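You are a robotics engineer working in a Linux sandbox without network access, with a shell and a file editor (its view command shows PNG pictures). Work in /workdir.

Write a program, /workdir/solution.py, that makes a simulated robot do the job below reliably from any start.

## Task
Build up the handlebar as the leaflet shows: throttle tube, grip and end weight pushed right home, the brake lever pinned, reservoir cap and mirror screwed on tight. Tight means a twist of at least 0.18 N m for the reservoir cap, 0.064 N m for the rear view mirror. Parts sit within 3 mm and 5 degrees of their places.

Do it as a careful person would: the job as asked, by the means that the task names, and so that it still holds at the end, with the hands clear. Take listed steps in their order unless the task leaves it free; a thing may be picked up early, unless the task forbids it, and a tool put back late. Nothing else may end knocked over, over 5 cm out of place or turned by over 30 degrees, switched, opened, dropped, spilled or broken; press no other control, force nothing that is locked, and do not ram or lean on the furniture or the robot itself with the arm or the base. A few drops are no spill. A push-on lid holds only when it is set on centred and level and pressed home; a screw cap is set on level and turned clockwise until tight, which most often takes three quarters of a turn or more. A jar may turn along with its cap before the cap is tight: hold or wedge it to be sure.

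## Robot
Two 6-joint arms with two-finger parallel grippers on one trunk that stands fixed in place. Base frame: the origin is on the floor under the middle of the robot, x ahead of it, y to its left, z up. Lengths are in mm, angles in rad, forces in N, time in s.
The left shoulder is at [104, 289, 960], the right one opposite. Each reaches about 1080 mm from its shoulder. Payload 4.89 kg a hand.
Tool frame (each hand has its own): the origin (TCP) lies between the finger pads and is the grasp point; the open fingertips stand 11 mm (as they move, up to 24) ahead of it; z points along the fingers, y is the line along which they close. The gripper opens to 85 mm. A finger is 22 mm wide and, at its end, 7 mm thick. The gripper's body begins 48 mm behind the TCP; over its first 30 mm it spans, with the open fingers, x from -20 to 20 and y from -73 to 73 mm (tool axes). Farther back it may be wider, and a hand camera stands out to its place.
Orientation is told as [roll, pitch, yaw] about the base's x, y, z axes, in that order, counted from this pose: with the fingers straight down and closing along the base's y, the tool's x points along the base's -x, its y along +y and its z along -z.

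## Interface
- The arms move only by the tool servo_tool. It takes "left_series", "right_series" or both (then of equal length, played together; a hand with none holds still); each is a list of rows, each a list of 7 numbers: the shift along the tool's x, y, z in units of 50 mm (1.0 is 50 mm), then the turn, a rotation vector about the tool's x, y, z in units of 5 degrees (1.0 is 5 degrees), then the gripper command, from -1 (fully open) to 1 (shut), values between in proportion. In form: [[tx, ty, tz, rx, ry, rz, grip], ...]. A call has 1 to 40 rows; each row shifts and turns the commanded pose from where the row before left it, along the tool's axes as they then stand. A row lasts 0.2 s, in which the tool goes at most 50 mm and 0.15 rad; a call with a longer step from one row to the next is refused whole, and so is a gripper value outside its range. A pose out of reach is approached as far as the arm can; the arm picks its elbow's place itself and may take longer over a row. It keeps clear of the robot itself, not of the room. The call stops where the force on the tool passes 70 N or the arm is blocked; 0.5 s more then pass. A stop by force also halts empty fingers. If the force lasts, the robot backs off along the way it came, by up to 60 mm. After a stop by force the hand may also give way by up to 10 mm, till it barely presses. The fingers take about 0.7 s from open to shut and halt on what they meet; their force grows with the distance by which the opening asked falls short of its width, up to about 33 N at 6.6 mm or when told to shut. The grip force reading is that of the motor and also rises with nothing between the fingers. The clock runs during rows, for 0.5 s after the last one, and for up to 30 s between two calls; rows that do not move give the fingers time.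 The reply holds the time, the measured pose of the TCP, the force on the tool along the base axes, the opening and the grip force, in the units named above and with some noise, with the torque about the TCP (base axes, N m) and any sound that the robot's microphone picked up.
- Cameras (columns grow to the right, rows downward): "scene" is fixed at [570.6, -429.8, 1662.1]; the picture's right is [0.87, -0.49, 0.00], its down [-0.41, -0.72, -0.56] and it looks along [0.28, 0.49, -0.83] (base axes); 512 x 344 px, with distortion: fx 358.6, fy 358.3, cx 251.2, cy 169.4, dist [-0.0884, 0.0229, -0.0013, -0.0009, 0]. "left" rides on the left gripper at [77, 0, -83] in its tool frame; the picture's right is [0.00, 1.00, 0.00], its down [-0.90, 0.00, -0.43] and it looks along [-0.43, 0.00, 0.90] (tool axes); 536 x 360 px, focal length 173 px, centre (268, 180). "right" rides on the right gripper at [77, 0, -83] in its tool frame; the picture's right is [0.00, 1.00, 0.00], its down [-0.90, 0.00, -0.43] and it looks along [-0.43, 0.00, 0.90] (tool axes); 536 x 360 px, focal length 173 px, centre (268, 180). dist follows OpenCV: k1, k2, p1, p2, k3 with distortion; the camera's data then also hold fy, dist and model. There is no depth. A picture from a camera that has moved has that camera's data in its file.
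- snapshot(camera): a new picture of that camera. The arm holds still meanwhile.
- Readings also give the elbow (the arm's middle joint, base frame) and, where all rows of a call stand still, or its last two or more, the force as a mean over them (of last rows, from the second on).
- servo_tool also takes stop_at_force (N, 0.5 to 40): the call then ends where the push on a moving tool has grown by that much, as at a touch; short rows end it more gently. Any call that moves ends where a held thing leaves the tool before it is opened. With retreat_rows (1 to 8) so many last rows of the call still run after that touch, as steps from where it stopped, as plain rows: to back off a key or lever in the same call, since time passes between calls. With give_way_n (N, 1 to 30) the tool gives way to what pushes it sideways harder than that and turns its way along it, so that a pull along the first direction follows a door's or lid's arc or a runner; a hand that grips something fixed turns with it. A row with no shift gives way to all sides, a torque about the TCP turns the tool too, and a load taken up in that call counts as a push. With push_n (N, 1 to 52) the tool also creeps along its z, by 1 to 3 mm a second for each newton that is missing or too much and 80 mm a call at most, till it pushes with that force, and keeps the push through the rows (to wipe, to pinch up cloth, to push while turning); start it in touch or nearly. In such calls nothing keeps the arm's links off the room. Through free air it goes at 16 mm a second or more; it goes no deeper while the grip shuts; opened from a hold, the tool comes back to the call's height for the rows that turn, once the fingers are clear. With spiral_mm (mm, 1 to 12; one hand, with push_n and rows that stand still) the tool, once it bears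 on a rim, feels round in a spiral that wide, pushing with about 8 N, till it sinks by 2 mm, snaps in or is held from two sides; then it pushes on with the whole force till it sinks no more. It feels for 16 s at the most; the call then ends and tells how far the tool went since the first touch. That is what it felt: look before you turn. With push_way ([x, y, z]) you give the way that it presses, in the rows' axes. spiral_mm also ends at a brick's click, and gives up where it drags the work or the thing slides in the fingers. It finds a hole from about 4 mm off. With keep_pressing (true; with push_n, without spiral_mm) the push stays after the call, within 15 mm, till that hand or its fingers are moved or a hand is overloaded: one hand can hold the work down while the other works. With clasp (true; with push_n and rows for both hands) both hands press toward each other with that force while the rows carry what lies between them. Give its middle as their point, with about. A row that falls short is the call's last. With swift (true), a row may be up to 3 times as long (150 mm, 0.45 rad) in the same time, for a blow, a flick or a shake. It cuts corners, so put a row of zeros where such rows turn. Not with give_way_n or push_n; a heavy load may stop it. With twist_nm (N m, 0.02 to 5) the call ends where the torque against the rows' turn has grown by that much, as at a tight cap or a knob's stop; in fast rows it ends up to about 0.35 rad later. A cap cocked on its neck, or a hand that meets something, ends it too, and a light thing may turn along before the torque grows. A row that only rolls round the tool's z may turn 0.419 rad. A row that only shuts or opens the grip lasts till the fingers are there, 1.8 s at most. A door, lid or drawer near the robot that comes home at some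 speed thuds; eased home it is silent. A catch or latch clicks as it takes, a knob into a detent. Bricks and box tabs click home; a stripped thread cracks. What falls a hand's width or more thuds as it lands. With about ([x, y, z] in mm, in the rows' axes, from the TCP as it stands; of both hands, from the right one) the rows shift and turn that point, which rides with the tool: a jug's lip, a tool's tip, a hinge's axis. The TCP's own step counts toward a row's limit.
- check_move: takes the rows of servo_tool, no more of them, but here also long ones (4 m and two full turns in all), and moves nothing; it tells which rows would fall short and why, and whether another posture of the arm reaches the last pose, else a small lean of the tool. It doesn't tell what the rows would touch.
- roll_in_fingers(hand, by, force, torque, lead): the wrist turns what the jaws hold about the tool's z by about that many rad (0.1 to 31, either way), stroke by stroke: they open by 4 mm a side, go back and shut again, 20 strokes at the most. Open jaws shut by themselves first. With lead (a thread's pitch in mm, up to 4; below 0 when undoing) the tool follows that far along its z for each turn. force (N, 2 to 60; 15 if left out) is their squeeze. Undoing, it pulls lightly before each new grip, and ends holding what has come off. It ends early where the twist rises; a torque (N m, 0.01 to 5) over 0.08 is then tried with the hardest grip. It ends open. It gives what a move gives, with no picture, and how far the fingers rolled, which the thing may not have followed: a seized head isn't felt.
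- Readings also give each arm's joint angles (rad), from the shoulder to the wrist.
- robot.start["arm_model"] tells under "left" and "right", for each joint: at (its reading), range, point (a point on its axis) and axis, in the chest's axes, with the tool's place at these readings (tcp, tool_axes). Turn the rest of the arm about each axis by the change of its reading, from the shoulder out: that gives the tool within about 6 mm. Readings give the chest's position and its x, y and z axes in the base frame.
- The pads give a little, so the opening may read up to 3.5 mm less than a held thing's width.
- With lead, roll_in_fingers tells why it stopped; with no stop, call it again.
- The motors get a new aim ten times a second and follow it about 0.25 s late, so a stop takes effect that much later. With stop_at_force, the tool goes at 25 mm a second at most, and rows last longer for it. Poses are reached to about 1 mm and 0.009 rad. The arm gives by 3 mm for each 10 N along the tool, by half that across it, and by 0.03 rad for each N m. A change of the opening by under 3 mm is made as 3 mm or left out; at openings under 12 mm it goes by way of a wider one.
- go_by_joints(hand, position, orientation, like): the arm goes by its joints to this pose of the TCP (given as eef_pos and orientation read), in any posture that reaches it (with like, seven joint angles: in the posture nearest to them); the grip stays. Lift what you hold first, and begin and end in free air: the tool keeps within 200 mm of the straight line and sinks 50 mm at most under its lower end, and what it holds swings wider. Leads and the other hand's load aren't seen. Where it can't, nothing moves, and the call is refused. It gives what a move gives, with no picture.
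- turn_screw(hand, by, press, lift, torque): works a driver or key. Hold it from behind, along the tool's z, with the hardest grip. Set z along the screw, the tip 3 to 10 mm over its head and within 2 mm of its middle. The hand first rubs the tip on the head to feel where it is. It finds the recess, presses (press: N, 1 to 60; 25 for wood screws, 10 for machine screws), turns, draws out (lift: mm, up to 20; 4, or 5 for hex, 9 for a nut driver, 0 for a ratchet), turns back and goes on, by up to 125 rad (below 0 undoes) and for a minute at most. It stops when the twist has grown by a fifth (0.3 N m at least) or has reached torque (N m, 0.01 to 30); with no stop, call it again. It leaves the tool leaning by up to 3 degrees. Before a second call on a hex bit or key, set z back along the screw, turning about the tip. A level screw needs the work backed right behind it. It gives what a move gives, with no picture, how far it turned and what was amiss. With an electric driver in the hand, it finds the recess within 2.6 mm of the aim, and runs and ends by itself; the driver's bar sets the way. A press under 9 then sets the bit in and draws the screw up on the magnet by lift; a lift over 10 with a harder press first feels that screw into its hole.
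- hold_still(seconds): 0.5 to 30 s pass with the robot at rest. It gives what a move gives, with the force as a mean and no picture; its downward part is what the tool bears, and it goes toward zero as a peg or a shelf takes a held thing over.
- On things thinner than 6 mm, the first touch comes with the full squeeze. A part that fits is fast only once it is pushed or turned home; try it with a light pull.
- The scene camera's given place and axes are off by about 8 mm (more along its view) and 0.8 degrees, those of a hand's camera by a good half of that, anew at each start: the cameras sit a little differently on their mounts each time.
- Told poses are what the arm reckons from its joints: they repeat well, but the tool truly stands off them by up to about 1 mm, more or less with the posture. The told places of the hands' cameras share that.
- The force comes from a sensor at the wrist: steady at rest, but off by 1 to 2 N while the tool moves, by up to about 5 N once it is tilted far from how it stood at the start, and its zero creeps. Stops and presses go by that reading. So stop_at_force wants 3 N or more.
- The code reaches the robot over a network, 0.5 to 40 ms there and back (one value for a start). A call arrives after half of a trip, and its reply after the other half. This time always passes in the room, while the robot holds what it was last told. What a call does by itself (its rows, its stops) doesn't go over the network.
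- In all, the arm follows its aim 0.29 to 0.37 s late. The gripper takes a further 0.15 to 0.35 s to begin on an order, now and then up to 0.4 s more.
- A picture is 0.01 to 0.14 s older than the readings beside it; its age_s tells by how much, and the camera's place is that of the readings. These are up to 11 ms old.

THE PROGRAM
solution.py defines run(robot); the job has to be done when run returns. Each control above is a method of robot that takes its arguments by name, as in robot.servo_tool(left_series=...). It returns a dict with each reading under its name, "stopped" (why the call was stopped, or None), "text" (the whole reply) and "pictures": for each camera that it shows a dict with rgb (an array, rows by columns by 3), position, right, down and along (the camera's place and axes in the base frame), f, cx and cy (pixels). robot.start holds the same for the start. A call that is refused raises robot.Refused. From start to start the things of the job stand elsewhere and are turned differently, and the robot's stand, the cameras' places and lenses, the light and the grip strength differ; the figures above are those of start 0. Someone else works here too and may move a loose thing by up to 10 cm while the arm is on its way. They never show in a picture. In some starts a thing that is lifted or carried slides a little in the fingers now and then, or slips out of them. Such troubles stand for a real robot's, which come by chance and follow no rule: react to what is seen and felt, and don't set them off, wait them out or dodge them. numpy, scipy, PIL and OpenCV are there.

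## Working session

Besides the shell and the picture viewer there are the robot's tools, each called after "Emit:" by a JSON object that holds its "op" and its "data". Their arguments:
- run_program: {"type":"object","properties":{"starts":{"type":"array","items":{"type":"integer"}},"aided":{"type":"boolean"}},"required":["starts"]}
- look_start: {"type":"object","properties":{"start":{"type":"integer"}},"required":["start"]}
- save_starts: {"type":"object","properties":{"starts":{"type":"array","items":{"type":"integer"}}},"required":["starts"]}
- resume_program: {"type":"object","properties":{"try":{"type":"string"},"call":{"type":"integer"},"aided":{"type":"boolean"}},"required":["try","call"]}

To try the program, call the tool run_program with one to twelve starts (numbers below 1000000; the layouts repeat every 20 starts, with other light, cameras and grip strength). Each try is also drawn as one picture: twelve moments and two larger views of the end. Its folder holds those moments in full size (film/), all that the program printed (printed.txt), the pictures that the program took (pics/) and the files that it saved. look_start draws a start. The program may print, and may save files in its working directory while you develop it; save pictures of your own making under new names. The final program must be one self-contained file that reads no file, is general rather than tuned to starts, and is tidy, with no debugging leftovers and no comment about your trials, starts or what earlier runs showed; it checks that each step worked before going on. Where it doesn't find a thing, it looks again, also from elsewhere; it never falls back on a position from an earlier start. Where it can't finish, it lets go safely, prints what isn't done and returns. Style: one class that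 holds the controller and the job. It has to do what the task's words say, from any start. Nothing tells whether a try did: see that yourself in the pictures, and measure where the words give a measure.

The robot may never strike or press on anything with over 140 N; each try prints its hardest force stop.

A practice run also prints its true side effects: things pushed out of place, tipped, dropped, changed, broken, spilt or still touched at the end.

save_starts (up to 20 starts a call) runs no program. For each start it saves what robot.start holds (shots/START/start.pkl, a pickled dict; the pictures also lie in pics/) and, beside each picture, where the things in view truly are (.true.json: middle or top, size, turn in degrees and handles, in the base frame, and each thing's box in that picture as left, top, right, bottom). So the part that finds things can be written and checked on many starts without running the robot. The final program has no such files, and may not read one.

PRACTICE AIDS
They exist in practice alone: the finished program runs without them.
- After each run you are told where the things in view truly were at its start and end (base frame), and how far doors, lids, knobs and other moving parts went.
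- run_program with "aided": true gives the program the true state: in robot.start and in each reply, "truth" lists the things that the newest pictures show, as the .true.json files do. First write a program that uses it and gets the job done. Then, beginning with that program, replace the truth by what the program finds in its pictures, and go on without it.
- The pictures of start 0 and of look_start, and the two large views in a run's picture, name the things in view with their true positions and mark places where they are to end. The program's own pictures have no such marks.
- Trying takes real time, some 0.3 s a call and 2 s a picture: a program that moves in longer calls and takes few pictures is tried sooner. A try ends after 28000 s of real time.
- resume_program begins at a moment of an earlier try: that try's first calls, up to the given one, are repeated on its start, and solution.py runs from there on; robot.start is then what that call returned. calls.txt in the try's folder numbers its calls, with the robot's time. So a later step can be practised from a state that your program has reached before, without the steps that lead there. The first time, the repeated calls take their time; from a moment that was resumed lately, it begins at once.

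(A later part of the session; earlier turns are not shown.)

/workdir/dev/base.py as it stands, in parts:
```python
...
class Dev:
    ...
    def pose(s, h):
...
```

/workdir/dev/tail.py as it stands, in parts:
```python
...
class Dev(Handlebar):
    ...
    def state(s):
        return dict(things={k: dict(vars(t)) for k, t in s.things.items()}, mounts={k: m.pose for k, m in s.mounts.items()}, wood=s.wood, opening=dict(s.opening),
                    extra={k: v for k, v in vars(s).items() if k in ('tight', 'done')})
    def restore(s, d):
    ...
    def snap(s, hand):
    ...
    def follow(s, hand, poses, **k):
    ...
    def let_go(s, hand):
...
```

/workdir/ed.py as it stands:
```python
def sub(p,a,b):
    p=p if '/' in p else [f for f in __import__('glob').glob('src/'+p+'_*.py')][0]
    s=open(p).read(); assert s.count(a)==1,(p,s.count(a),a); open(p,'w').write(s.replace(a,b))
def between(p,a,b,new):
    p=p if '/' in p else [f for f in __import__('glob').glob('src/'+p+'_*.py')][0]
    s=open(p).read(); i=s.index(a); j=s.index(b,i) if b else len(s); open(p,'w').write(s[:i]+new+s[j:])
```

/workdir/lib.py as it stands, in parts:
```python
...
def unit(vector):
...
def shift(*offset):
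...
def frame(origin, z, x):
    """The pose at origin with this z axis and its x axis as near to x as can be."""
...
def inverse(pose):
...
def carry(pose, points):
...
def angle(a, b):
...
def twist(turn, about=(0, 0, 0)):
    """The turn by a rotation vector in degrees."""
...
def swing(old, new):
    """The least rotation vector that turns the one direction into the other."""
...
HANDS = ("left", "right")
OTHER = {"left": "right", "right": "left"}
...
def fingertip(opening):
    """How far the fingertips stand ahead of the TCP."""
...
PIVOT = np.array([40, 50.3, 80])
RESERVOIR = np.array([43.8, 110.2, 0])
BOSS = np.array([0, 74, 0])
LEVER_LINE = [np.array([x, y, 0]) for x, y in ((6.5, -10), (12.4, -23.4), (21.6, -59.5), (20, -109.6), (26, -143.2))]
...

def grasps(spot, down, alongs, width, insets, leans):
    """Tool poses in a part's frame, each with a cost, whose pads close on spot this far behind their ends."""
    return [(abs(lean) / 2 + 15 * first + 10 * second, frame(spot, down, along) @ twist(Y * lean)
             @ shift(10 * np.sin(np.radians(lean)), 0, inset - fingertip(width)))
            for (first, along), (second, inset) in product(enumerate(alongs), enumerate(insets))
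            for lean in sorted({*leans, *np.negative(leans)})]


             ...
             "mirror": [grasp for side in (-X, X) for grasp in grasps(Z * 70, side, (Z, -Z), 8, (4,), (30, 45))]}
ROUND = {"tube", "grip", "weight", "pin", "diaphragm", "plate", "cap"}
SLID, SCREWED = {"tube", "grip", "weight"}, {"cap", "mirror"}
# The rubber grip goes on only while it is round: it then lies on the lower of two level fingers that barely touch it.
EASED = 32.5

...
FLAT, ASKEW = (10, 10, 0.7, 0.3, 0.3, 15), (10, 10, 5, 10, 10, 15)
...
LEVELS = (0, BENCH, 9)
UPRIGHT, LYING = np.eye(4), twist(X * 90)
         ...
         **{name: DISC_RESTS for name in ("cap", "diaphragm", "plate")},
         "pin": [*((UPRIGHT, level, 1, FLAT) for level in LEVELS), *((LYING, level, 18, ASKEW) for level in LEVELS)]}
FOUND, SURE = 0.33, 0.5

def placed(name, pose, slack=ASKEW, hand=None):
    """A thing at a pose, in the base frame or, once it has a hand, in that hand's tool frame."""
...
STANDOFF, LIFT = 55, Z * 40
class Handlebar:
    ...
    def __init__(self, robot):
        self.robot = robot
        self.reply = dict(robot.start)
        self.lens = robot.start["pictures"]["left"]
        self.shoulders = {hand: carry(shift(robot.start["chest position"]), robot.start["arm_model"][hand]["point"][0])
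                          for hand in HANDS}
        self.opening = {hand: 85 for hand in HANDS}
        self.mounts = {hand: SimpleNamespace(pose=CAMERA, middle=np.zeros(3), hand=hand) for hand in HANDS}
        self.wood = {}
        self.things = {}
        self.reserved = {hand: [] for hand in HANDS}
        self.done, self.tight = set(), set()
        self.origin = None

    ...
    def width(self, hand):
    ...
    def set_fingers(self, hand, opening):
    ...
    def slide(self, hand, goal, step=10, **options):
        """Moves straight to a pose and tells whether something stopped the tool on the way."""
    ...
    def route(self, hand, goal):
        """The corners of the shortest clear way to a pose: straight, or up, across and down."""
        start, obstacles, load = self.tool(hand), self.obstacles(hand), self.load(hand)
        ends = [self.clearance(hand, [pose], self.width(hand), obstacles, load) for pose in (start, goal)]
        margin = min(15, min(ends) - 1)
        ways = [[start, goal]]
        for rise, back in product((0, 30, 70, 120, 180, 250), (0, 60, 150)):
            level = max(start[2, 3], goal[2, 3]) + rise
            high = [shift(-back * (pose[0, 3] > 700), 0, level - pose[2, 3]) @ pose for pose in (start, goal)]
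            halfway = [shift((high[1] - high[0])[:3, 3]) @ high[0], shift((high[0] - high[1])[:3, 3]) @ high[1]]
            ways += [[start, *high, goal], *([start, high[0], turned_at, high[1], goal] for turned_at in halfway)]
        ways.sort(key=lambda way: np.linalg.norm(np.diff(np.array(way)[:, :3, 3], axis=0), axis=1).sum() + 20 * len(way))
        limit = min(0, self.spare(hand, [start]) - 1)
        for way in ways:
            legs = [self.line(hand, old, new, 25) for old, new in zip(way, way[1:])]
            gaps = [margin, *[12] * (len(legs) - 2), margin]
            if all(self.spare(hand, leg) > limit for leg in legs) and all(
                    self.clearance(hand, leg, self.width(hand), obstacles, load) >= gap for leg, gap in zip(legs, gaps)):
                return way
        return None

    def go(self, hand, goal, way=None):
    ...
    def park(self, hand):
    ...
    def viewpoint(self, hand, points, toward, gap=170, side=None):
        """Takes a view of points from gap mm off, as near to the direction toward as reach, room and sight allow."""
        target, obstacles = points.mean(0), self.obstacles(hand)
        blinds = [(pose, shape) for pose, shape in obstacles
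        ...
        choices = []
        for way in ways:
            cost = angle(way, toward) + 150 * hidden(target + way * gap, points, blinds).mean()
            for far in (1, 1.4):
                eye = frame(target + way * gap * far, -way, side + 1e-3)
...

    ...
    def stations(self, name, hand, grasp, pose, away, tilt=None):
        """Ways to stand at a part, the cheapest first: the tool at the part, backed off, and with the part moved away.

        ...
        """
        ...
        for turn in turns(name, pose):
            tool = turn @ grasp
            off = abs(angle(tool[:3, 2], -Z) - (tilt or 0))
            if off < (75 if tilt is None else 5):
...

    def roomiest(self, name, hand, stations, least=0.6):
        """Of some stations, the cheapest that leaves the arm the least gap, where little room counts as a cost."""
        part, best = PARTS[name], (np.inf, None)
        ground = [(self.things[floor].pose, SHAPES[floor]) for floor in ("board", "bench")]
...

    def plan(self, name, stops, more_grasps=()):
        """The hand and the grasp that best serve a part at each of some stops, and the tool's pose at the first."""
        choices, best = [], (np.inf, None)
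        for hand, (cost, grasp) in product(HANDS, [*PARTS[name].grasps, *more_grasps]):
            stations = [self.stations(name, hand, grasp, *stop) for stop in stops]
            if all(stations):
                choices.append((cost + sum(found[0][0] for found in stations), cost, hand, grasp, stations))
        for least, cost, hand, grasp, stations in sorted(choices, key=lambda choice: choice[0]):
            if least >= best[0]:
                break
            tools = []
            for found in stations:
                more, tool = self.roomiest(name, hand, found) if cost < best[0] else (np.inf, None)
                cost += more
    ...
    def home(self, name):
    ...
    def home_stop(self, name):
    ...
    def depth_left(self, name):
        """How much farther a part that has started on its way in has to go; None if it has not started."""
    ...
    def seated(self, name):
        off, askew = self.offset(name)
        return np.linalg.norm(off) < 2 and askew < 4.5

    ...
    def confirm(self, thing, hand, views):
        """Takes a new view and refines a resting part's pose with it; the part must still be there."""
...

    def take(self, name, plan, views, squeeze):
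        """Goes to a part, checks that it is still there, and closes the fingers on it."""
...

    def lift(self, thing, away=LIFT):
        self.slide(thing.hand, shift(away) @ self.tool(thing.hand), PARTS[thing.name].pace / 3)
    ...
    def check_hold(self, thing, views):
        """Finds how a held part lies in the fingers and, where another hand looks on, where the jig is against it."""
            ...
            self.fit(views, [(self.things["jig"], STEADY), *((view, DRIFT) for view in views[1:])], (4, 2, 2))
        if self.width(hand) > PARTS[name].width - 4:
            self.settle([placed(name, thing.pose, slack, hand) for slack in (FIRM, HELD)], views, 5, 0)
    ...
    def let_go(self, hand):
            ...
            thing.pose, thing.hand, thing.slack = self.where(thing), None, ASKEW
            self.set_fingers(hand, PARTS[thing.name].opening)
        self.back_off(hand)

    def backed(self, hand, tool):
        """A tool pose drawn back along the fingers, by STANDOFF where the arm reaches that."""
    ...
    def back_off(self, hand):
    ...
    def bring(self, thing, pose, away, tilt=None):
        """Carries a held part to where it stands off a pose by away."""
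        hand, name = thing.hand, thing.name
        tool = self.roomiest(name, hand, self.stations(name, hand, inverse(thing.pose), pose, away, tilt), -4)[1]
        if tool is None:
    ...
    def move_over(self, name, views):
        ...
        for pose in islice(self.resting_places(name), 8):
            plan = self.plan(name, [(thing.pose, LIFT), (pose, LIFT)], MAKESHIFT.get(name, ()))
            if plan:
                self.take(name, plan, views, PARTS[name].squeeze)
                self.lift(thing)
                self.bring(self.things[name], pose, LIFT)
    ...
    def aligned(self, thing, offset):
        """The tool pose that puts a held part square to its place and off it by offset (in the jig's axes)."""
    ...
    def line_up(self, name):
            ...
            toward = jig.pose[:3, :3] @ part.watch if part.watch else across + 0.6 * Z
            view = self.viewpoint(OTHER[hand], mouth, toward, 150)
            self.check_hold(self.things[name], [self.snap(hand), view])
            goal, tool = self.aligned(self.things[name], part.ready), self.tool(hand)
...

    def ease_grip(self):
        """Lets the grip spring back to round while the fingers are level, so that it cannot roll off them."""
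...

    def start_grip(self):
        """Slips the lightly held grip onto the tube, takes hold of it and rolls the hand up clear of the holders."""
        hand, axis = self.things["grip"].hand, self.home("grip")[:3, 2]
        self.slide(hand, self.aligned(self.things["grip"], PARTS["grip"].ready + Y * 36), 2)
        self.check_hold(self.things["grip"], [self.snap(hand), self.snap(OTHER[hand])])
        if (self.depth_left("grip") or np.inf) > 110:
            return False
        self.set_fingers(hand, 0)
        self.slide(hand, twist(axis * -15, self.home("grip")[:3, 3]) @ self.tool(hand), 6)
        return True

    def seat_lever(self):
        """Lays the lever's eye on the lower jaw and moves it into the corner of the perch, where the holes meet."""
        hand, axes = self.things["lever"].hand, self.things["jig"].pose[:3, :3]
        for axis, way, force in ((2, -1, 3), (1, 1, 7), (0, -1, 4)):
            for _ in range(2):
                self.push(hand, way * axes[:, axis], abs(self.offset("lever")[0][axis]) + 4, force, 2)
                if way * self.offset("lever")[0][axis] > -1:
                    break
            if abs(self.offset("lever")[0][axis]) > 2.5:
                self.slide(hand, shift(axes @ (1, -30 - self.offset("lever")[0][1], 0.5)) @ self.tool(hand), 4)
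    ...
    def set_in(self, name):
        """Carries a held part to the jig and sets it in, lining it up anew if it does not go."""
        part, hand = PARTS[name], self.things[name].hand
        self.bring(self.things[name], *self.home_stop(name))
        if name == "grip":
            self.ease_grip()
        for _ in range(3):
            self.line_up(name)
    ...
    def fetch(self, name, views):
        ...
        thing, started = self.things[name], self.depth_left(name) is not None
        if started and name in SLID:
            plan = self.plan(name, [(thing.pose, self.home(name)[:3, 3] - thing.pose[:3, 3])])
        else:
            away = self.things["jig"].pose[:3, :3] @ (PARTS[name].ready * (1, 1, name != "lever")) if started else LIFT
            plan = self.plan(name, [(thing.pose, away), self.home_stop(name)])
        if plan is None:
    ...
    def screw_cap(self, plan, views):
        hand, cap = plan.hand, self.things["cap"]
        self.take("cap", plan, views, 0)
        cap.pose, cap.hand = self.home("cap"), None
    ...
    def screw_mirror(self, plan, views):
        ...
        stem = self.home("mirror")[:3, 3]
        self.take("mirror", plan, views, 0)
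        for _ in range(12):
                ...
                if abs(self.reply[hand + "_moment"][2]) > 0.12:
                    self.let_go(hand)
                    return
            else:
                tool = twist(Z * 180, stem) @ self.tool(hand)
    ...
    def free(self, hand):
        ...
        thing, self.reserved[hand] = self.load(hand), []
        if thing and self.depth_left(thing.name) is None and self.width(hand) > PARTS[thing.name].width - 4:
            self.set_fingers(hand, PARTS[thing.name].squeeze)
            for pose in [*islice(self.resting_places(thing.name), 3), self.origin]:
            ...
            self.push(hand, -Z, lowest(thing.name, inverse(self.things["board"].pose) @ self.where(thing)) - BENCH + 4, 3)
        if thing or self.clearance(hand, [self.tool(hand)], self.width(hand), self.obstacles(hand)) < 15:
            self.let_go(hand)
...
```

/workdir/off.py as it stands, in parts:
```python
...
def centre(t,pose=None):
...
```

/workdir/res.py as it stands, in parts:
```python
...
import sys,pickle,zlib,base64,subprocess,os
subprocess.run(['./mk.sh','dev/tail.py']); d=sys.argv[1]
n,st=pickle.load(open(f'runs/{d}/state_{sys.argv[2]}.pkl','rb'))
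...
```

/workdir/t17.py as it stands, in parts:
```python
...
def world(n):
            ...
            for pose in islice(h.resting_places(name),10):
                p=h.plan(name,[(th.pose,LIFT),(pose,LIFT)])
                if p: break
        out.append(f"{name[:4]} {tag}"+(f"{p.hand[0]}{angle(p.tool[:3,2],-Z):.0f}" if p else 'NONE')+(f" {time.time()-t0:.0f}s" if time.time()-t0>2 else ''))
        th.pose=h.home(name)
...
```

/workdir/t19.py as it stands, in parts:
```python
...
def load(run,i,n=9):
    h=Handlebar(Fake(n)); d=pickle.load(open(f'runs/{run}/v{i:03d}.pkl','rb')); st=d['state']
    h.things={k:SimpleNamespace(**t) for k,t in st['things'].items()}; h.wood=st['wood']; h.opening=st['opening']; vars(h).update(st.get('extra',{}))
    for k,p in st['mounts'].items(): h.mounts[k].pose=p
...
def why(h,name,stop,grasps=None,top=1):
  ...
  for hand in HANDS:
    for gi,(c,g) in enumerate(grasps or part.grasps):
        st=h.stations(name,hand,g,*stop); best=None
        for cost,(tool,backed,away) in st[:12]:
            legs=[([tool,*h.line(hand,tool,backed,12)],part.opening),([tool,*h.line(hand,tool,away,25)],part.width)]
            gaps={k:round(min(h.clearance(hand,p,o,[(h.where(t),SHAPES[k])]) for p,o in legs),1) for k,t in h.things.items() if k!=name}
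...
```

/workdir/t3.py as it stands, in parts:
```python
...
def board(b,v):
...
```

View /workdir/start0/pics/000_scene.png

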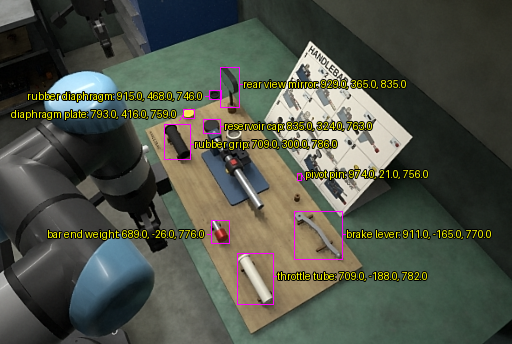

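```bash
cd /workdir && cp -r src /tmp/src_c7 && cat > /tmp/e.py <<'EOF'
from ed import *
between('c','def grasps(spot','ROUND = {','''# pose: the tool's, in the part's frame. opening, squeeze, width: the fingers before, as told and as read in the hold.
Grasp = namedtuple("Grasp", "cost pose opening squeeze width")


def grasps(spot, down, alongs, fingers, insets, leans, cost=0):
    """Grasps whose pads close on spot, each of the insets behind their ends, with the hand leaning either way."""
    return [Grasp(cost + abs(lean) / 2 + 15 * first + 10 * second, frame(spot, down, along) @ twist(Y * lean)
                  @ shift(10 * np.sin(np.radians(lean)), 0, inset - fingertip(fingers[2])), *fingers)
            for (first, along), (second, inset) in product(enumerate(alongs), enumerate(insets))
            for lean in sorted({*leans, *np.negative(leans)})]


# home: its place on the jig. ready: where it waits to go in, from home. short: how far from home it may be let go.
# holder: its place on the board. pace: mm a row when it is carried. watch: the way from which the other hand looks on.
Part = namedtuple("Part", "home ready short holder pace watch grasps")
BLADE = unit(LEVER_LINE[1] - LEVER_LINE[2])
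PARTS = {
    "tube": Part(frame((0, 10, 80), -Y, Z), Y * -143, 0, frame((-95, -195.5, 28), -Y, Z), 25, (-1, 0.4, 0.6),
                 grasps(Z * 65, -X, (-Z, Z), (44, 0, 26), (14, 10), (0, 20, 35))),
    "grip": Part(frame((0, 4.5, 80), -Y, Z), Y * -135, 85, frame((-95, 289.5, 32), -Y, Z), 15, (0, 0.3, 1),
                 grasps(Z * 57, -X, (-Z, Z), (50, 28.5, 29), (26, 21), (0, 15))),
    "weight": Part(frame((0, -84, 80), -Y, Z), Y * -49, 0, frame((-115, -66, 22), -Y, Z), 25, (-1, 0.4, 0.6),
                   grasps(Z * 46, -X, (-Z, Z), (46, 0, 30), (11,), (0, 20, 35))),
    "lever": Part(shift(PIVOT), np.array([2, -30, 12]), 0, shift(95, -166, 16), 25, (-0.3, 0.8, 0.8),
                  grasps((18.2, -46, 0), -Z, (BLADE, -BLADE), (26, 0, 11), (9, 3), (0, 15, 30, 45))),
    "pin": Part(shift(PIVOT - Z * 11), Z * 32, 11, None, 25, None,
                grasps(Z * 27, -Z, (X,), (22, 0, 13), (5,), (0, 20, 35))
                + grasps(Z * 26, -X, (Z, -Z), (22, 0, 13), (3.6,), (0, 25, 38, 45, 52))),
    "diaphragm": Part(shift(RESERVOIR + Z * 107), Z * 27, 8, None, 25, None,
                      grasps(Z * 6, -Z, (X,), (0, 13, 13), (3,), (0, 8, 15))),
    "plate": Part(shift(RESERVOIR + Z * 111.5), Z * 25, 6, None, 25, None,
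                  grasps(Z * 9.5, -Z, (X,), (50, 0, 38), (4.5, 3), (0, 12, 25))),
    "cap": Part(shift(RESERVOIR + Z * 107.5), Z * 28, 4.5, None, 25, None,
                grasps(Z * 10, -Z, (X,), (63, 0, 50), (5.5,), (0, 12, 25))),
    "mirror": Part(shift(BOSS + Z * 102), Z * 24, 4, shift(125, 290, 1), 25, None,
                   grasps(Z * 128, -Z, (Y, -Y), (40, 0, 16), (17,), (0, 10, 20, 30))),
}
# The push with which a part is fed in, and how far from home it must then be at the most.
ENTRY = {"tube": (6, 115), "weight": (6, 22), "pin": (4, 13.5), "diaphragm": (12, 3), "plate": (4, 8.5), "cap": (4, 7),
         "mirror": (4, 7)}
# Grasps that serve only to move a part to a better place.
MAKESHIFT = {"grip": [grasp for along, cost in ((57, 20), (30, 60), (90, 60))
                      for grasp in grasps(Z * along, -X, (-Z, Z), (46, 23, 25), (12, 6), (0, 25), cost)],
             "pin": grasps(Z * 15.8, -X, (Y, -Y), (41, 0, 32), (3.6,), (0, 15, 30), 60),
             "mirror": [grasp for side in (-X, X) for grasp in grasps(Z * 70, side, (Z, -Z), (24, 0, 8), (4,), (30, 45))]}
# Grasps for a part that sits on the bar and has to be pushed on.
PUSHING = {"grip": grasps(Z * 57, -X, (-Z, Z), (50, 0, 33), (15,), (0, 15))}
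''')
sub('c','''# The rubber grip goes on only while it is round: it then lies on the lower of two level fingers that barely touch it.
EASED = 32.5''','''# The rubber grip goes on only while it is round: it then lies on the lower of two fingers that barely touch it.
EASED = 32.5''')
sub('c','''*((LYING, level, 18, ASKEW) for level in LEVELS)]}''','''
                 *((LYING, level, 18, (10, 10, 0.7, 1.5, 1.5, 15)) for level in LEVELS)]}''')
sub('c','''FLAT) for level in LEVELS), \n''','''FLAT) for level in LEVELS),\n''')
# plan
sub('f','tool = turn @ grasp\n','tool = turn @ grasp.pose\n')
sub('f','def roomiest(self, name, hand, stations, least=0.6):','def roomiest(self, name, hand, grasp, stations, least=0.6):')
sub('f','part, best = PARTS[name], (np.inf, None)','best = (np.inf, None)')
sub('f','part.opening),','grasp.opening),')
sub('f','part.width)]','grasp.width)]')
sub('f','def plan(self, name, stops, more_grasps=()):','def plan(self, name, stops, options=None):')
sub('f','for hand, (cost, grasp) in product(HANDS, [*PARTS[name].grasps, *more_grasps]):','for hand, grasp in product(HANDS, options or PARTS[name].grasps):')
sub('f','''choices.append((cost + sum(found[0][0] for found in stations), cost, hand, grasp, stations))
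        for least, cost, hand''','''choices.append((grasp.cost + sum(found[0][0] for found in stations), hand, grasp, stations))
        for least, hand''')
sub('f','            tools = []\n','            cost, tools = grasp.cost, []\n')
sub('f','self.roomiest(name, hand, found)','self.roomiest(name, hand, grasp, found)')
# route
between('d','        margin = min(15, min(ends) - 1)','        ways = [[start','')
sub('d','''        for way in ways:
            legs''','''        for margin, way in product(sorted({min(gap, min(ends) - 1) for gap in (15, 3)}, reverse=True), ways):
            legs''')
# job
sub('g','''        return np.linalg.norm(off) < 2 and askew < 4.5''','''        return abs(off[2]) < 1.8 and np.hypot(*off[:2]) < (2 if name == "lever" else 3.5) and askew < 4.5''')
between('g','    def take(self','    def lift(','''    def take(self, name, plan, views):
        """Goes to a part, checks that it is still there, and closes the fingers on it."""
        thing, hand, grasp = self.things[name], plan.hand, plan.grasp
        self.park(OTHER[hand])
        self.set_fingers(hand, grasp.opening)
        self.go(hand, self.backed(hand, plan.tool))
        tool, thing.pose = plan.tool, plan.tool @ inverse(grasp.pose)
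        for gap in (12, 0):
            before = carry(thing.pose, thing.middle)
            self.confirm(thing, hand, views)
            tool = shift(carry(thing.pose, thing.middle) - before) @ tool
            self.slide(hand, tool @ shift(Z * -gap), stop_at_force=6)
            if (inverse(tool) @ self.tool(hand))[2, 3] < -gap - 3:
                raise RuntimeError(f"the fingers met something before the {name}")
        self.confirm(thing, hand, views)
        self.grasp[hand] = grasp
        self.set_fingers(hand, grasp.squeeze)
        if abs(self.width(hand) - grasp.width) > 3.5:
            raise RuntimeError(f"the fingers closed to {self.width(hand)} mm on the {name}")
        held = inverse(self.tool(hand)) @ thing.pose
        pinch = carry(held @ grasp.pose, Z * (fingertip(grasp.width) - 5))
        squared = twist(swing((held @ grasp.pose)[:3, 1], Y), pinch) @ held
        if self.depth_left(name) is None:
            self.origin = thing.pose
        thing.hand, thing.pose = hand, shift(Y * -pinch[1]) @ squared

''')
sub('g','if self.width(hand) > PARTS[name].width - 4:','if self.width(hand) > self.grasp[hand].width - 4:')
sub('g','''            self.set_fingers(hand, PARTS[thing.name].opening)
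        self.back_off''','''        if self.grasp[hand]:
            self.set_fingers(hand, self.grasp[hand].opening)
            self.grasp[hand] = None
        self.back_off''')
sub('g','''        tool = self.roomiest(name, hand, self.stations(name, hand, inverse(thing.pose), pose, away, tilt), -4)[1]''','''        grasp = self.grasp[hand]._replace(pose=inverse(thing.pose))
        tool = self.roomiest(name, hand, grasp, self.stations(name, hand, grasp, pose, away, tilt), -4)[1]''')
sub('g','''(pose, LIFT)], MAKESHIFT.get(name, ()))''','''(pose, LIFT)], PARTS[name].grasps + MAKESHIFT.get(name, []))''')
sub('g','''                self.take(name, plan, views, PARTS[name].squeeze)
                self.lift(thing)''','''                self.take(name, plan, views)
                self.lift(thing)''')
sub('g','''            view = self.viewpoint(OTHER[hand], mouth, toward, 150)
            self.check_hold(self.things[name], [self.snap(hand), view])''','''            views = [self.snap(hand)]
            with suppress(RuntimeError):
                views.append(self.viewpoint(OTHER[hand], mouth, toward, 150))
            self.check_hold(self.things[name], views)''')
sub('e','for far in (1, 1.4):','for far in (1, 1.4, 1.9):')
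between('g','    def ease_grip','    def seat_lever','''    def start_grip(self):
        """Sets the grip's mouth over the bar's end and feeds it on while the fingers let it spring back to round.

        Once it is on the tube, the hand takes firm hold and rolls up clear of the holders.
        """
        hand, axis = self.things["grip"].hand, self.home("grip")[:3, 2]
        self.slide(hand, self.aligned(self.things["grip"], Y * -118.5), 2, stop_at_force=3)
        self.opening[hand] = EASED
        self.follow(hand, [shift(axis * -k * k / 25) @ self.tool(hand) for k in range(16)])
        for _ in range(2):
            self.check_hold(self.things["grip"], [self.snap(hand), self.snap(OTHER[hand])])
            if (self.depth_left("grip") or np.inf) < 106:
                self.set_fingers(hand, 0)
                self.slide(hand, twist(axis * -15, self.home("grip")[:3, 3]) @ self.tool(hand), 6)
                return True
            self.slide(hand, self.aligned(self.things["grip"], Y * -100), 1.5, stop_at_force=5)
        self.set_fingers(hand, self.grasp[hand].squeeze)
        return False

''')
sub('g','''        part, hand = PARTS[name], self.things[name].hand
        self.bring(self.things[name], *self.home_stop(name))
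        if name == "grip":
            self.ease_grip()
''','''        hand = self.things[name].hand
        self.bring(self.things[name], *self.home_stop(name))
''')
sub('g','''self.home(name)[:3, 3] - thing.pose[:3, 3])])''','''self.home(name)[:3, 3] - thing.pose[:3, 3])], PUSHING.get(name))''')
sub('g','''        if started and name in SLID:
            self.take(name, plan, views, 0)
        else:
            self.take(name, plan, views, PARTS[name].squeeze)
            self.lift''','''        self.take(name, plan, views)
        if not (started and name in SLID):
            self.lift''')
sub('g','self.take("cap", plan, views, 0)','self.take("cap", plan, views)')
sub('g','''                self.back_off(hand)
                return
        raise RuntimeError("the cap''','''                self.let_go(hand)
                return
        raise RuntimeError("the cap''')
sub('g','self.take("mirror", plan, views, 0)','self.take("mirror", plan, views)')
sub('g','''                self.set_fingers(hand, 0)
                mirror.pose''','''                self.grasp[hand] = plan.grasp
                self.set_fingers(hand, 0)
                mirror.pose''')
sub('g','''self.width(hand) > PARTS[thing.name].width - 4:
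            self.set_fingers(hand, PARTS[thing.name].squeeze)''','''self.width(hand) > self.grasp[hand].width - 4:
            self.set_fingers(hand, self.grasp[hand].squeeze)''')
sub('g','if thing or self.clearance','if self.grasp[hand] or self.clearance')
sub('d','''        self.reserved = {hand: [] for hand in HANDS}
''','''        self.grasp = {hand: None for hand in HANDS}
        self.reserved = {hand: [] for hand in HANDS}
''')
sub('./t19.py','for gi,(c,g) in','for gi,g in')
sub('./t19.py','part.opening','g.opening'); sub('./t19.py','part.width','g.width')
sub('./t17.py','(pose,LIFT)])','(pose,LIFT)],PARTS[name].grasps+MAKESHIFT.get(name,[]))')
sub('./t17.py',"""{angle(p.tool[:3,2],-Z):.0f}" if""","""{angle(p.tool[:3,2],-Z):.0f}w{p.grasp.width}" if""")
sub('dev/tail.py',"('tight', 'done')","('tight', 'done', 'grasp', 'origin')")
sub('dev/tail.py',"extra={k: v for k, v in vars(s).items() if k in ('tight', 'done', 'grasp', 'origin')})","extra={k: v for k, v in vars(s).items() if k in ('tight', 'done', 'origin')}, grasp={k: g and tuple(g) for k, g in s.grasp.items()})")
sub('./t19.py',"vars(h).update(st.get('extra',{}))","vars(h).update(st.get('extra',{})); h.grasp={k:g and Grasp(*g) for k,g in st.get('grasp',h.grasp).items()}")
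EOF
PYTHONPATH=. python3 /tmp/e.py && (timeout 500 python3 t17.py 0 1 2 3 4 5 6 7 8 9 > /tmp/a.txt 2>&1 & sleep 2; timeout 500 python3 t17.py 10 11 12 13 14 15 16 17 18 19 > /tmp/b.txt 2>&1; wait; cat /tmp/a.txt /tmp/b.txt | sed 's/tube r0w26 | grip l0w29 | weig r0w30 | //')
```

```text
0 tube r0w26 | grip l0w29 | weig l0w30 | leve r30w11 | pin r35w13 | diap l0w13 3s | plat l0w38 | cap l0w50 | mirr l0w16
1 tube r0w26 | grip r0w29 | weig r0w30 | leve r0w11 | diap l37w13 4s | plat l12w38 3s | cap l12w50 | mirr l20w16
2 tube r0w26 | grip r0w29 | weig r0w30 | leve r0w11 | pin r20w13 | diap r0w13 5s | plat l12w38 | cap l12w50 | mirr l30w16
3 tube r0w26 | grip r10w29 | weig r0w30 | leve r15w11 | diap l56w13 3s | plat l0w38 | cap l0w50 | mirr l10w16
4 tube r0w26 | grip r10w29 | weig r0w30 | leve r15w11 | pin RELAY r20w32 6s | diap l49w13 4s | plat l0w38 | cap l12w50 3s | mirr l10w16
5 tube r0w26 | grip r10w29 | weig r0w30 | leve r15w11 | pin RELAY r45w13 5s | diap l0w13 4s | plat l0w38 | cap l0w50 | mirr l10w16
6 tube r0w26 | grip r10w29 | weig r0w30 | leve r15w11 | pin RELAY NONE 53s | diap l0w13 2s | plat l0w38 | cap l12w50 2s | mirr l10w16
7 tube r0w26 | grip r0w29 | weig r0w30 | leve r0w11 | pin RELAY r5w32 5s | diap RELAY l48w13 9s | plat l12w38 | cap l12w50 | mirr l30w16
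8 tube r0w26 | grip r10w29 | weig r0w30 | leve r15w11 | pin r20w13 | diap l0w13 3s | plat l0w38 | cap l0w50 | mirr l10w16
9 tube r0w26 | grip r10w29 | weig r0w30 | leve r15w11 | pin r20w13 | diap l0w13 3s | plat l0w38 | cap l0w50 | mirr l10w16
10 tube r0w26 | grip r10w29 | weig r0w30 | leve r15w11 | pin RELAY NONE 50s | diap l0w13 4s | plat l12w38 7s | cap l0w50 | mirr l10w16
11 tube r0w26 | grip r0w29 | weig r0w30 | leve r0w11 | pin RELAY r5w32 7s | diap r0w13 5s | plat l12w38 | cap l12w50 | mirr l30w16
12 tube r0w26 | grip r10w29 | weig r0w30 | leve r15w11 | pin RELAY NONE 50s | diap l9w13 3s | plat l17w38 2s | cap l0w50 | mirr l10w16
13 tube r0w26 | grip r10w29 | weig r0w30 | leve r15w11 | pin RELAY NONE 52s | diap RELAY l15w13 6s | plat l0w38 | cap l0w50 | mirr l10w16
14 tube r0w26 | grip r10w29 | weig r0w30 | leve r15w11 | pin RELAY NONE 42s | diap l44w13 2s | plat l0w38 | cap l0w50 | mirr l10w16
15 tube r0w26 | grip r10w29 | weig r0w30 | leve r15w11 | pin RELAY r20w32 4s | diap l0w13 2s | plat l0w38 | cap l0w50 | mirr l10w16
16 tube r0w26 | grip r0w29 | weig r0w30 | leve r0w11 | pin RELAY NONE 49s | diap l0w13 3s | plat l5w38 | cap l12w50 | mirr l20w16
17 tube l0w26 | grip l15w29 | weig l0w30 | leve l30w11 | pin RELAY r46w13 5s | diap l0w13 5s | plat l0w38 | cap l0w50 | mirr l0w16
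18 tube r0w26 | grip r0w29 | weig r0w30 | leve r0w11 | pin RELAY r0w32 6s | diap RELAY l15w13 8s | plat l37w38 5s | cap l12w50 | mirr l30w16
19 tube r0w26 | grip r0w29 | weig r0w30 | leve r0w11 | pin RELAY r0w13 5s | diap r0w13 4s | plat l12w38 | cap l12w50 | mirr l30w16
```

```bash
cd /workdir && cat > t24.py <<'EOF'
exec(open('t17.py').read().split("if __name__")[0]); exec('def why'+open('t19.py').read().split('def why')[1])
for n in range(20):
    h,B=world(n)
    if 'pin' not in h.things: print(n,'unseen'); continue
    t=h.things['pin']; c=centre(t); L=h.things['leaflet'].pose
    print(n,'pin',c.round(),'rel',(c-B[:3,3]).round(),'axis',t.pose[:3,2].round(2),'leaflet',L[:3,3].round(),round(np.degrees(np.arctan2(L[1,0],L[0,0]))), 'rel', carry(inverse(L),c).round())
for n in map(int,sys.argv[1:]):
    h,B=world(n)
    for name in ('tube','grip','weight','lever'): h.things[name].pose=h.home(name)
    print('==',n); why(h,'pin',(h.things['pin'].pose,LIFT),PARTS['pin'].grasps+MAKESHIFT['pin'])
EOF
timeout 500 python3 t24.py 6 10 | cut -c1-170
```

```text
0 pin [974.  21. 756.] rel [170. -49.   2.] axis [0. 0. 1.] leaflet [1142.  118.  740.] 0 rel [-168.  -97.   16.]
1 unseen
2 pin [ 972. -292.  756.] rel [ 168. -162.    2.] axis [0. 0. 1.] leaflet [1142.  -82.  740.] 0 rel [-170. -210.   16.]
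3 unseen
4 pin [ 957. -104.  760.] rel [153. -74.   6.] axis [-0.86  0.52  0.  ] leaflet [1142.   18.  740.] 0 rel [-185. -122.   20.]
5 pin [ 962. -107.  760.] rel [158. -77.   6.] axis [0.09 1.   0.  ] leaflet [1142.   18.  740.] 0 rel [-180. -125.   20.]
6 pin [ 960. -124.  760.] rel [156. -94.   6.] axis [-0.84 -0.54  0.  ] leaflet [1142.   18.  740.] 0 rel [-182. -142.   20.]
7 pin [ 939. -212.  760.] rel [135. -82.   6.] axis [ 0.59 -0.81  0.  ] leaflet [1142.  -82.  740.] 0 rel [-203. -130.   20.]
8 pin [ 976. -170.  756.] rel [ 172. -140.    2.] axis [0. 0. 1.] leaflet [1142.   18.  740.] 0 rel [-166. -188.   16.]
9 pin [ 974. -115.  756.] rel [170. -85.   2.] axis [0. 0. 1.] leaflet [1142.   18.  740.] 0 rel [-168. -133.   16.]
10 pin [1009. -123.  746.] rel [205. -93.  -8.] axis [0.14 0.99 0.  ] leaflet [1142.   18.  740.] 0 rel [-133. -141.    6.]
11 pin [ 907. -216.  760.] rel [103. -86.   6.] axis [-0.67 -0.74  0.  ] leaflet [1142.  -82.  740.] 0 rel [-235. -134.   20.]
12 pin [ 950. -163.  760.] rel [ 146. -133.    6.] axis [-0.97 -0.24  0.  ] leaflet [1142.   18.  740.] 0 rel [-192. -181.   20.]
13 pin [967. -87. 760.] rel [163. -57.   6.] axis [-1.  0.  0.] leaflet [1142.   18.  740.] 0 rel [-175. -105.   20.]
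14 pin [950. -63. 760.] rel [146. -33.   6.] axis [0.98 0.21 0.  ] leaflet [1142.   18.  740.] 0 rel [-192.  -81.   20.]
15 pin [ 964. -163.  760.] rel [ 160. -133.    6.] axis [ 0.85 -0.53  0.  ] leaflet [1142.   18.  740.] 0 rel [-178. -181.   20.]
16 pin [ 913. -107.  760.] rel [109. -27.   6.] axis [0.77 0.64 0.  ] leaflet [1142.  -32.  740.] 0 rel [-229.  -75.   20.]
17 pin [962.  12. 760.] rel [ 158. -158.    6.] axis [0.97 0.22 0.  ] leaflet [1142.  218.  740.] 0 rel [-180. -206.   20.]
18 pin [ 913. -178.  760.] rel [109. -48.   6.] axis [ 0.52 -0.86  0.  ] leaflet [1142.  -82.  740.] 0 rel [-229.  -96.   20.]
19 pin [ 921. -174.  760.] rel [117. -44.   6.] axis [ 0.87 -0.5   0.  ] leaflet [1142.  -82.  740.] 0 rel [-221.  -92.   20.]
== 6
l 6 3 83 [ 0.8  0.  -0.5] {'board': -7.0, 'holders': -13.1, 'jig': -30.7, 'tube': -25.9, 'grip': -30.4, 'weight': -27.7, 'lever': -3.5}
l 7 4 59 [ 0.8 -0.1 -0.6] {'board': -6.6, 'bench': 3.9, 'holders': 0.3, 'jig': -35.0, 'tube': -18.6, 'grip': -23.1, 'weight': -18.5, 'lever': -4.4}
l 8 5 70 [ 0.6 -0.1 -0.8] {'board': -6.4, 'holders': 2.9, 'jig': -22.6, 'tube': -1.0, 'grip': -3.3, 'weight': -10.8, 'lever': -4.0}
l 9 4 69 [ 0.4 -0.5 -0.8] {'board': -6.8, 'jig': -26.3, 'grip': 3.0, 'lever': -4.0}
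l 18 4 74 [ 0.4 -0.5 -0.8] {'board': -6.8, 'jig': -26.3, 'lever': -4.0}
l 19 5 75 [ 0.6 -0.1 -0.8] {'board': -6.4, 'holders': 2.9, 'jig': -22.6, 'grip': 2.3, 'lever': -4.0}
l 20 4 63 [ 0.8 -0.1 -0.6] {'board': -6.6, 'bench': 3.9, 'holders': 0.3, 'jig': -35.0, 'tube': -18.6, 'grip': -23.1, 'weight': -18.5, 'lever': -4.4}
l 21 3 86 [ 0.8  0.  -0.5] {'board': -7.0, 'holders': -13.1, 'jig': -30.7, 'tube': -25.9, 'grip': -30.4, 'weight': -27.7, 'lever': -3.5}
l 23 3 61 [ 0.4 -0.6 -0.6] {'board': -0.8, 'holders': -3.9, 'jig': -49.8, 'lever': -4.1}
l 24 3 67 [ 0.4 -0.6 -0.7] {'board': -2.4, 'holders': -3.7, 'jig': -39.9, 'lever': -4.1}
l 25 3 56 [ 0.4 -0.6 -0.6] {'board': -4.6, 'holders': -3.9, 'jig': -53.6, 'lever': -6.6}
l 26 3 61 [ 0.4 -0.6 -0.7] {'board': -6.1, 'holders': -3.8, 'jig': -38.0, 'lever': -3.6}
l 27 4 71 [ 0.4 -0.5 -0.8] {'board': -6.9, 'holders': -3.8, 'jig': -29.9, 'lever': -3.3}
l 28 4 81 [ 0.4 -0.5 -0.8] {'board': -6.9, 'holders': -3.8, 'jig': -29.9, 'lever': -3.3}
l 29 3 71 [ 0.4 -0.6 -0.7] {'board': -6.1, 'holders': -3.8, 'jig': -38.0, 'lever': -3.6}
l 30 3 66 [ 0.4 -0.6 -0.6] {'board': -4.6, 'holders': -3.9, 'jig': -53.6, 'lever': -6.6}
l 31 3 77 [ 0.4 -0.6 -0.7] {'board': -2.4, 'holders': -3.7, 'jig': -39.9, 'lever': -3.9}
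l 32 3 71 [ 0.4 -0.6 -0.6] {'board': -0.8, 'holders': -3.9, 'jig': -49.8, 'lever': -4.1}
r 0 10 80 [ 0.6  0.5 -0.6] {'board': -6.9, 'bench': 0.7, 'holders': -15.8, 'weight': -5.2, 'lever': -6.1}
r 1 7 55 [ 0.9  0.4 -0.3] {'board': -66.5, 'bench': -62.3, 'holders': -59.4, 'weight': -18.0, 'lever': 3.8}
r 3 9 43 [ 0.8  0.5 -0.3] {'board': -66.5, 'bench': -55.1, 'holders': -57.3, 'jig': 3.3, 'tube': 3.2, 'grip': 1.8, 'weight': -4.8, 'lever': -6.7}
r 4 13 34 [ 0.6  0.5 -0.6] {'board': -7.0, 'bench': -8.1, 'holders': -15.8, 'weight': -5.2, 'lever': -6.1}
r 5 13 33 [ 0.7  0.4 -0.6] {'board': -0.9, 'holders': -0.9, 'grip': -0.5, 'weight': -0.7, 'lever': -4.0}
r 6 13 30 [ 0.7  0.3 -0.7] {'board': -2.2, 'holders': 0.8, 'tube': 2.5, 'grip': -2.0, 'weight': 0.7, 'lever': -4.9}
r 7 14 25 [ 0.4  0.5 -0.8] {'board': -2.6, 'holders': 0.3, 'lever': -2.9}
r 8 13 17 [ 0.4  0.2 -0.9] {'board': -0.0, 'holders': 2.6, 'lever': 2.4}
r 9 4 59 [ 0.3 -0.4 -0.9] {'board': -6.0, 'lever': 2.3}
r 18 4 71 [ 0.3 -0.4 -0.9] {'board': -6.0, 'lever': -0.6}
r 19 13 28 [ 0.4  0.2 -0.9] {'board': -0.0, 'holders': 2.6, 'lever': 2.4}
r 20 14 37 [ 0.4  0.5 -0.8] {'board': -2.6, 'holders': 0.3, 'lever': -2.9}
r 21 9 40 [ 0.7  0.3 -0.7] {'board': -2.2, 'holders': 0.8, 'tube': 2.5, 'grip': -2.0, 'weight': 0.7, 'lever': -4.9}
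r 22 10 45 [ 0.7  0.4 -0.6] {'board': 1.4, 'holders': -0.9, 'grip': -0.5, 'weight': -0.7, 'lever': -4.0}
r 24 1 83 [ 0.4 -0.6 -0.7] {'board': -2.4, 'holders': -3.7, 'jig': -5.8, 'lever': -4.1}
r 26 1 83 [ 0.4 -0.6 -0.7] {'board': -6.1, 'holders': -3.8, 'jig': -6.5, 'lever': -3.6}
r 27 1 80 [ 0.4 -0.5 -0.8] {'board': -6.9, 'holders': -3.8, 'jig': -4.1, 'lever': -3.3}
r 28 1 83 [ 0.4 -0.5 -0.8] {'board': -6.9, 'holders': -3.8, 'lever': -3.3}
r 29 1 85 [ 0.4 -0.6 -0.7] {'board': -6.1, 'holders': -3.8, 'jig': -0.6, 'lever': -3.6}
r 31 1 86 [ 0.4 -0.6 -0.7] {'board': -2.4, 'holders': -3.7, 'jig': 3.0, 'lever': -3.9}
== 10
r 9 5 27 [ 0.5 -0.1 -0.9] {'bench': -6.0}
r 10 6 28 [ 0.4  0.4 -0.9] {'bench': -5.7}
r 11 7 63 [ 0.2  0.6 -0.8] {'bench': -2.6}
r 12 6 62 [ 0.2  0.7 -0.7] {'bench': -2.2}
r 13 6 66 [ 0.2  0.8 -0.6] {'bench': -1.5}
r 14 6 65 [ 0.2  0.8 -0.6] {'board': 2.6, 'bench': -3.4}
r 15 6 60 [ 0.2  0.7 -0.7] {'bench': -2.2}
r 16 7 61 [ 0.2  0.6 -0.8] {'bench': -2.6}
r 17 6 25 [ 0.4  0.4 -0.9] {'bench': -5.7}
r 18 5 24 [ 0.5 -0.1 -0.9] {'bench': -6.0}
r 23 5 67 [ 0.3 -0.  -0.9] {'bench': -2.8}
r 24 5 41 [ 0.4 -0.1 -0.9] {'bench': -2.9}
r 25 5 75 [ 0.3 -0.  -0.9] {'bench': -1.0}
r 26 5 50 [ 0.4 -0.1 -0.9] {'bench': -0.7}
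r 27 4 32 [ 0.5 -0.1 -0.9] {'bench': -0.0}
r 28 5 19 [ 0.5 -0.1 -0.9] {'bench': -0.0, 'lever': -4.1}
r 29 6 38 [ 0.4 -0.1 -0.9] {'bench': -0.7, 'lever': -4.1}
r 30 6 64 [ 0.3 -0.  -0.9] {'bench': -1.0, 'lever': -2.6}
r 31 5 29 [ 0.4 -0.1 -0.9] {'bench': -2.9, 'lever': -2.8}
r 32 6 55 [ 0.3 -0.  -0.9] {'bench': -2.8, 'lever': -3.4}
```

```bash
cd /workdir && cat > /tmp/e.py <<'EOF'
from ed import *
between('c','def grasps(spot','# home: its','''def grasps(spot, down, alongs, fingers, insets, leans, cost=0, edge=10):
    """Grasps whose pads close on spot, each of the insets behind their ends, with the hand leaning either way.

    The more it leans and the larger edge is, the nearer to the pads' lower corner the spot comes.
    """
    return [Grasp(cost + abs(lean) / 2 + 15 * first + 10 * second, frame(spot, down, along) @ twist(Y * lean)
                  @ shift(np.clip(edge * np.sin(np.radians(lean)), -7.3, 7.3), 0, inset - fingertip(fingers[2])), *fingers)
            for (first, along), (second, inset) in product(enumerate(alongs), enumerate(insets))
            for lean in sorted({*leans, *np.negative(leans)})]


''')
sub('c','(3.6,), (0, 25, 38, 45, 52))),','(3.6,), (0, 15, 25, 35, 45, 52), edge=30)),')
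sub('c','(41, 0, 32), (3.6,), (0, 15, 30), 60),','(41, 0, 32), (3.6,), (0, 15, 25, 35), 60, 30),')
EOF
PYTHONPATH=. python3 /tmp/e.py; cat > t24.py <<'EOF'
exec(open('t17.py').read().split("if __name__")[0]); exec('def why'+open('t19.py').read().split('def why')[1])
rng=np.random.default_rng(int(sys.argv[1])); bad=0
def trial(h,tag):
    out=[]
    for lever in (0,1):
        for name in ('tube','grip','weight','lever')[:3+lever]: h.things[name].pose=h.home(name)
        t0=time.time(); p=h.plan('pin',[(h.things['pin'].pose,LIFT)],PARTS['pin'].grasps+MAKESHIFT['pin'])
        out.append(f"{p.hand[0]}{angle(p.tool[:3,2],-Z):.0f}w{p.grasp.width}" if p else 'NONE')
        if p and tag=='mc': return True
    print(tag,(centre(h.things['pin'])-B[:3,3]).round(),B[1,3],h.things['pin'].pose[:2,2],out,f'{time.time()-t0:.0f}s',flush=True)
if sys.argv[1]=='0':
  for n in range(20):
    h,B=world(n)
    if 'pin' in h.things: trial(h,n)
else:
  ok=0
  for k in range(40):
    h,B=world([9,9,9,2,16,17,0][k%7]); rel=np.array([rng.uniform(100,210),rng.uniform(-165,-25),0])
    if 160<rel[0]<180 or np.hypot(rel[0]-125,rel[1]+110)<25 or (rel[0]<140 and rel[1]<-135): continue
    R=twist(Z*rng.uniform(0,360))@twist(Y*90); th=placed('pin',R); th.pose=shift(B[:3,3]+rel+Z*(6.1-14*(rel[0]>165))-centre(th))@R; h.things['pin']=th
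    ok+=bool(trial(h,'mc'))
  print('ok',ok)
EOF
(timeout 550 python3 t24.py 0 > /tmp/a.txt 2>&1 & sleep 2; timeout 550 python3 t24.py 1 > /tmp/b.txt 2>&1; wait; cat /tmp/a.txt /tmp/b.txt)
```

```text
0 [170. -49.   2.] 70.0 [0. 0.] ['r35w13', 'r35w13'] 1s
2 [ 168. -162.    2.] -130.0 [0. 0.] ['r20w13', 'r20w13'] 1s
4 [153. -74.   6.] -30.0 [-0.86  0.52] ['r25w13', 'r15w13'] 2s
5 [158. -77.   6.] -30.0 [0.09 1.  ] ['r45w13', 'r45w13'] 1s
6 [156. -94.   6.] -30.0 [-0.84 -0.54] ['r15w13', 'r15w13'] 0s
7 [135. -82.   6.] -130.0 [ 0.59 -0.81] ['r5w32', 'r5w32'] 1s
8 [ 172. -140.    2.] -30.0 [0. 0.] ['r20w13', 'r20w13'] 0s
9 [170. -85.   2.] -30.0 [0. 0.] ['r20w13', 'r20w13'] 0s
10 [205. -93.  -8.] -30.0 [0.14 0.99] ['r25w32', 'r25w32'] 1s
11 [103. -86.   6.] -130.0 [-0.67 -0.74] ['r0w13', 'r5w32'] 4s
12 [ 146. -133.    6.] -30.0 [-0.97 -0.24] ['NONE', 'NONE'] 2s
13 [163. -57.   6.] -30.0 [-1.  0.] ['r15w13', 'r15w13'] 1s
14 [146. -33.   6.] -30.0 [0.98 0.21] ['r25w13', 'NONE'] 2s
15 [ 160. -133.    6.] -30.0 [ 0.85 -0.53] ['r25w13', 'r25w13'] 1s
16 [109. -27.   6.] -80.0 [0.77 0.64] ['r15w13', 'NONE'] 4s
17 [ 158. -158.    6.] 170.0 [0.97 0.22] ['r36w13', 'r36w13'] 1s
18 [109. -48.   6.] -130.0 [ 0.52 -0.86] ['r0w13', 'r5w32'] 3s
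19 [117. -44.   6.] -130.0 [ 0.87 -0.5 ] ['r15w13', 'r0w13'] 1s
mc [ 183. -126.   -8.] -30.0 [-1.    0.09] ['NONE', 'NONE'] 2s
mc [208. -30.  -8.] -30.0 [-0.16 -0.99] ['NONE', 'NONE'] 1s
mc [191. -41.  -8.] -30.0 [-0.53 -0.85] ['NONE', 'NONE'] 2s
ok 29
```

```bash
cd /workdir && cat > t25.py <<'EOF'
exec(open('t17.py').read().split("if __name__")[0]); exec('def why'+open('t19.py').read().split('def why')[1])
HANDS=('right',)
def case(n,rel=None,ax=None):
    h,B=world(n)
    if rel:
        R=frame((0,0,0),(*ax,0),Z); th=placed('pin',R); th.pose=shift(B[:3,3]+rel-centre(th))@R; h.things['pin']=th
    for name in ('tube','grip','weight'): h.things[name].pose=h.home(name)
    print('==',n,rel); why(h,'pin',(h.things['pin'].pose,LIFT),PARTS['pin'].grasps[5:]+MAKESHIFT['pin'])
case(12); case(9,(208,-30,-7.9),(-.16,-.99))
EOF
timeout 500 python3 t25.py | cut -c1-150 | awk '!s[$5$6$7$8$9$10$11]++'
```

```text
== 12 None
r 0 13 32 [ 0.7  0.3 -0.6] {'board': -3.9, 'holders': -0.5, 'weight': -4.7, 'lever': -2.5}
r 1 13 27 [ 0.7  0.2 -0.7] {'board': 0.9, 'holders': -1.7, 'tube': 3.2, 'grip': -1.3, 'lever': 2.1}
r 2 15 22 [ 0.6  0.1 -0.8] {'board': 1.0, 'holders': -1.7}
r 3 15 17 [ 0.4  0.3 -0.9] {'board': -1.6, 'holders': -0.0}
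r 4 15 11 [ 0.2  0.2 -1. ] {'board': -1.2, 'holders': 0.4}
r 17 6 87 [ 0.1  0.7 -0.7] {'board': -6.8, 'holders': 3.5}
r 18 5 84 [ 0.5 -0.3 -0.8] {'board': -6.9, 'holders': -5.7, 'grip': 1.4}
r 19 9 68 [ 0.6 -0.1 -0.8] {'board': -4.8, 'holders': -5.1, 'jig': -0.7, 'tube': 0.4, 'grip': -0.4, 'weight': -6.8}
r 20 10 108 [ 0.6  0.5 -0.6] {'board': -6.6, 'holders': -0.0, 'lever': -4.1}
r 21 10 85 [ 0.8  0.1 -0.6] {'board': -2.0, 'holders': -3.6, 'jig': -10.7, 'tube': -12.7, 'grip': -17.1, 'weight': -14.5, 'lever': 1.0}
== 9 (208, -30, -7.9)
r 0 6 76 [ 0.2  0.8 -0.6] {'board': -0.1, 'bench': -3.9}
r 1 6 73 [ 0.2  0.7 -0.7] {'board': 2.5, 'bench': -2.0}
r 2 6 30 [ 0.4  0.5 -0.8] {'bench': -4.8, 'jig': 2.5}
r 3 6 38 [ 0.4  0.4 -0.9] {'bench': -4.5}
r 4 6 61 [ 0.4  0.2 -0.9] {'bench': -4.1}
r 5 5 58 [ 0.5 -0.1 -0.9] {'bench': -6.0}
r 6 2 75 [ 0.7 -0.4 -0.6] {'board': -7.0, 'bench': -10.7, 'jig': -58.4, 'tube': -60.4, 'grip': -64.9, 'weight': -60.2}
r 20 6 75 [ 0.2  0.7 -0.7] {'bench': -2.0}
r 21 6 79 [ 0.2  0.8 -0.6] {'bench': -2.0}
r 22 5 56 [ 0.6 -0.1 -0.8] {'bench': 1.0, 'jig': 2.8, 'tube': 0.8, 'grip': -3.7, 'weight': -1.0}
r 25 5 66 [ 0.5 -0.1 -0.9] {'bench': -2.5}
r 26 4 38 [ 0.6 -0.1 -0.8] {'bench': -7.3, 'jig': -4.3, 'tube': -6.3, 'grip': -10.8, 'weight': -8.1}
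```

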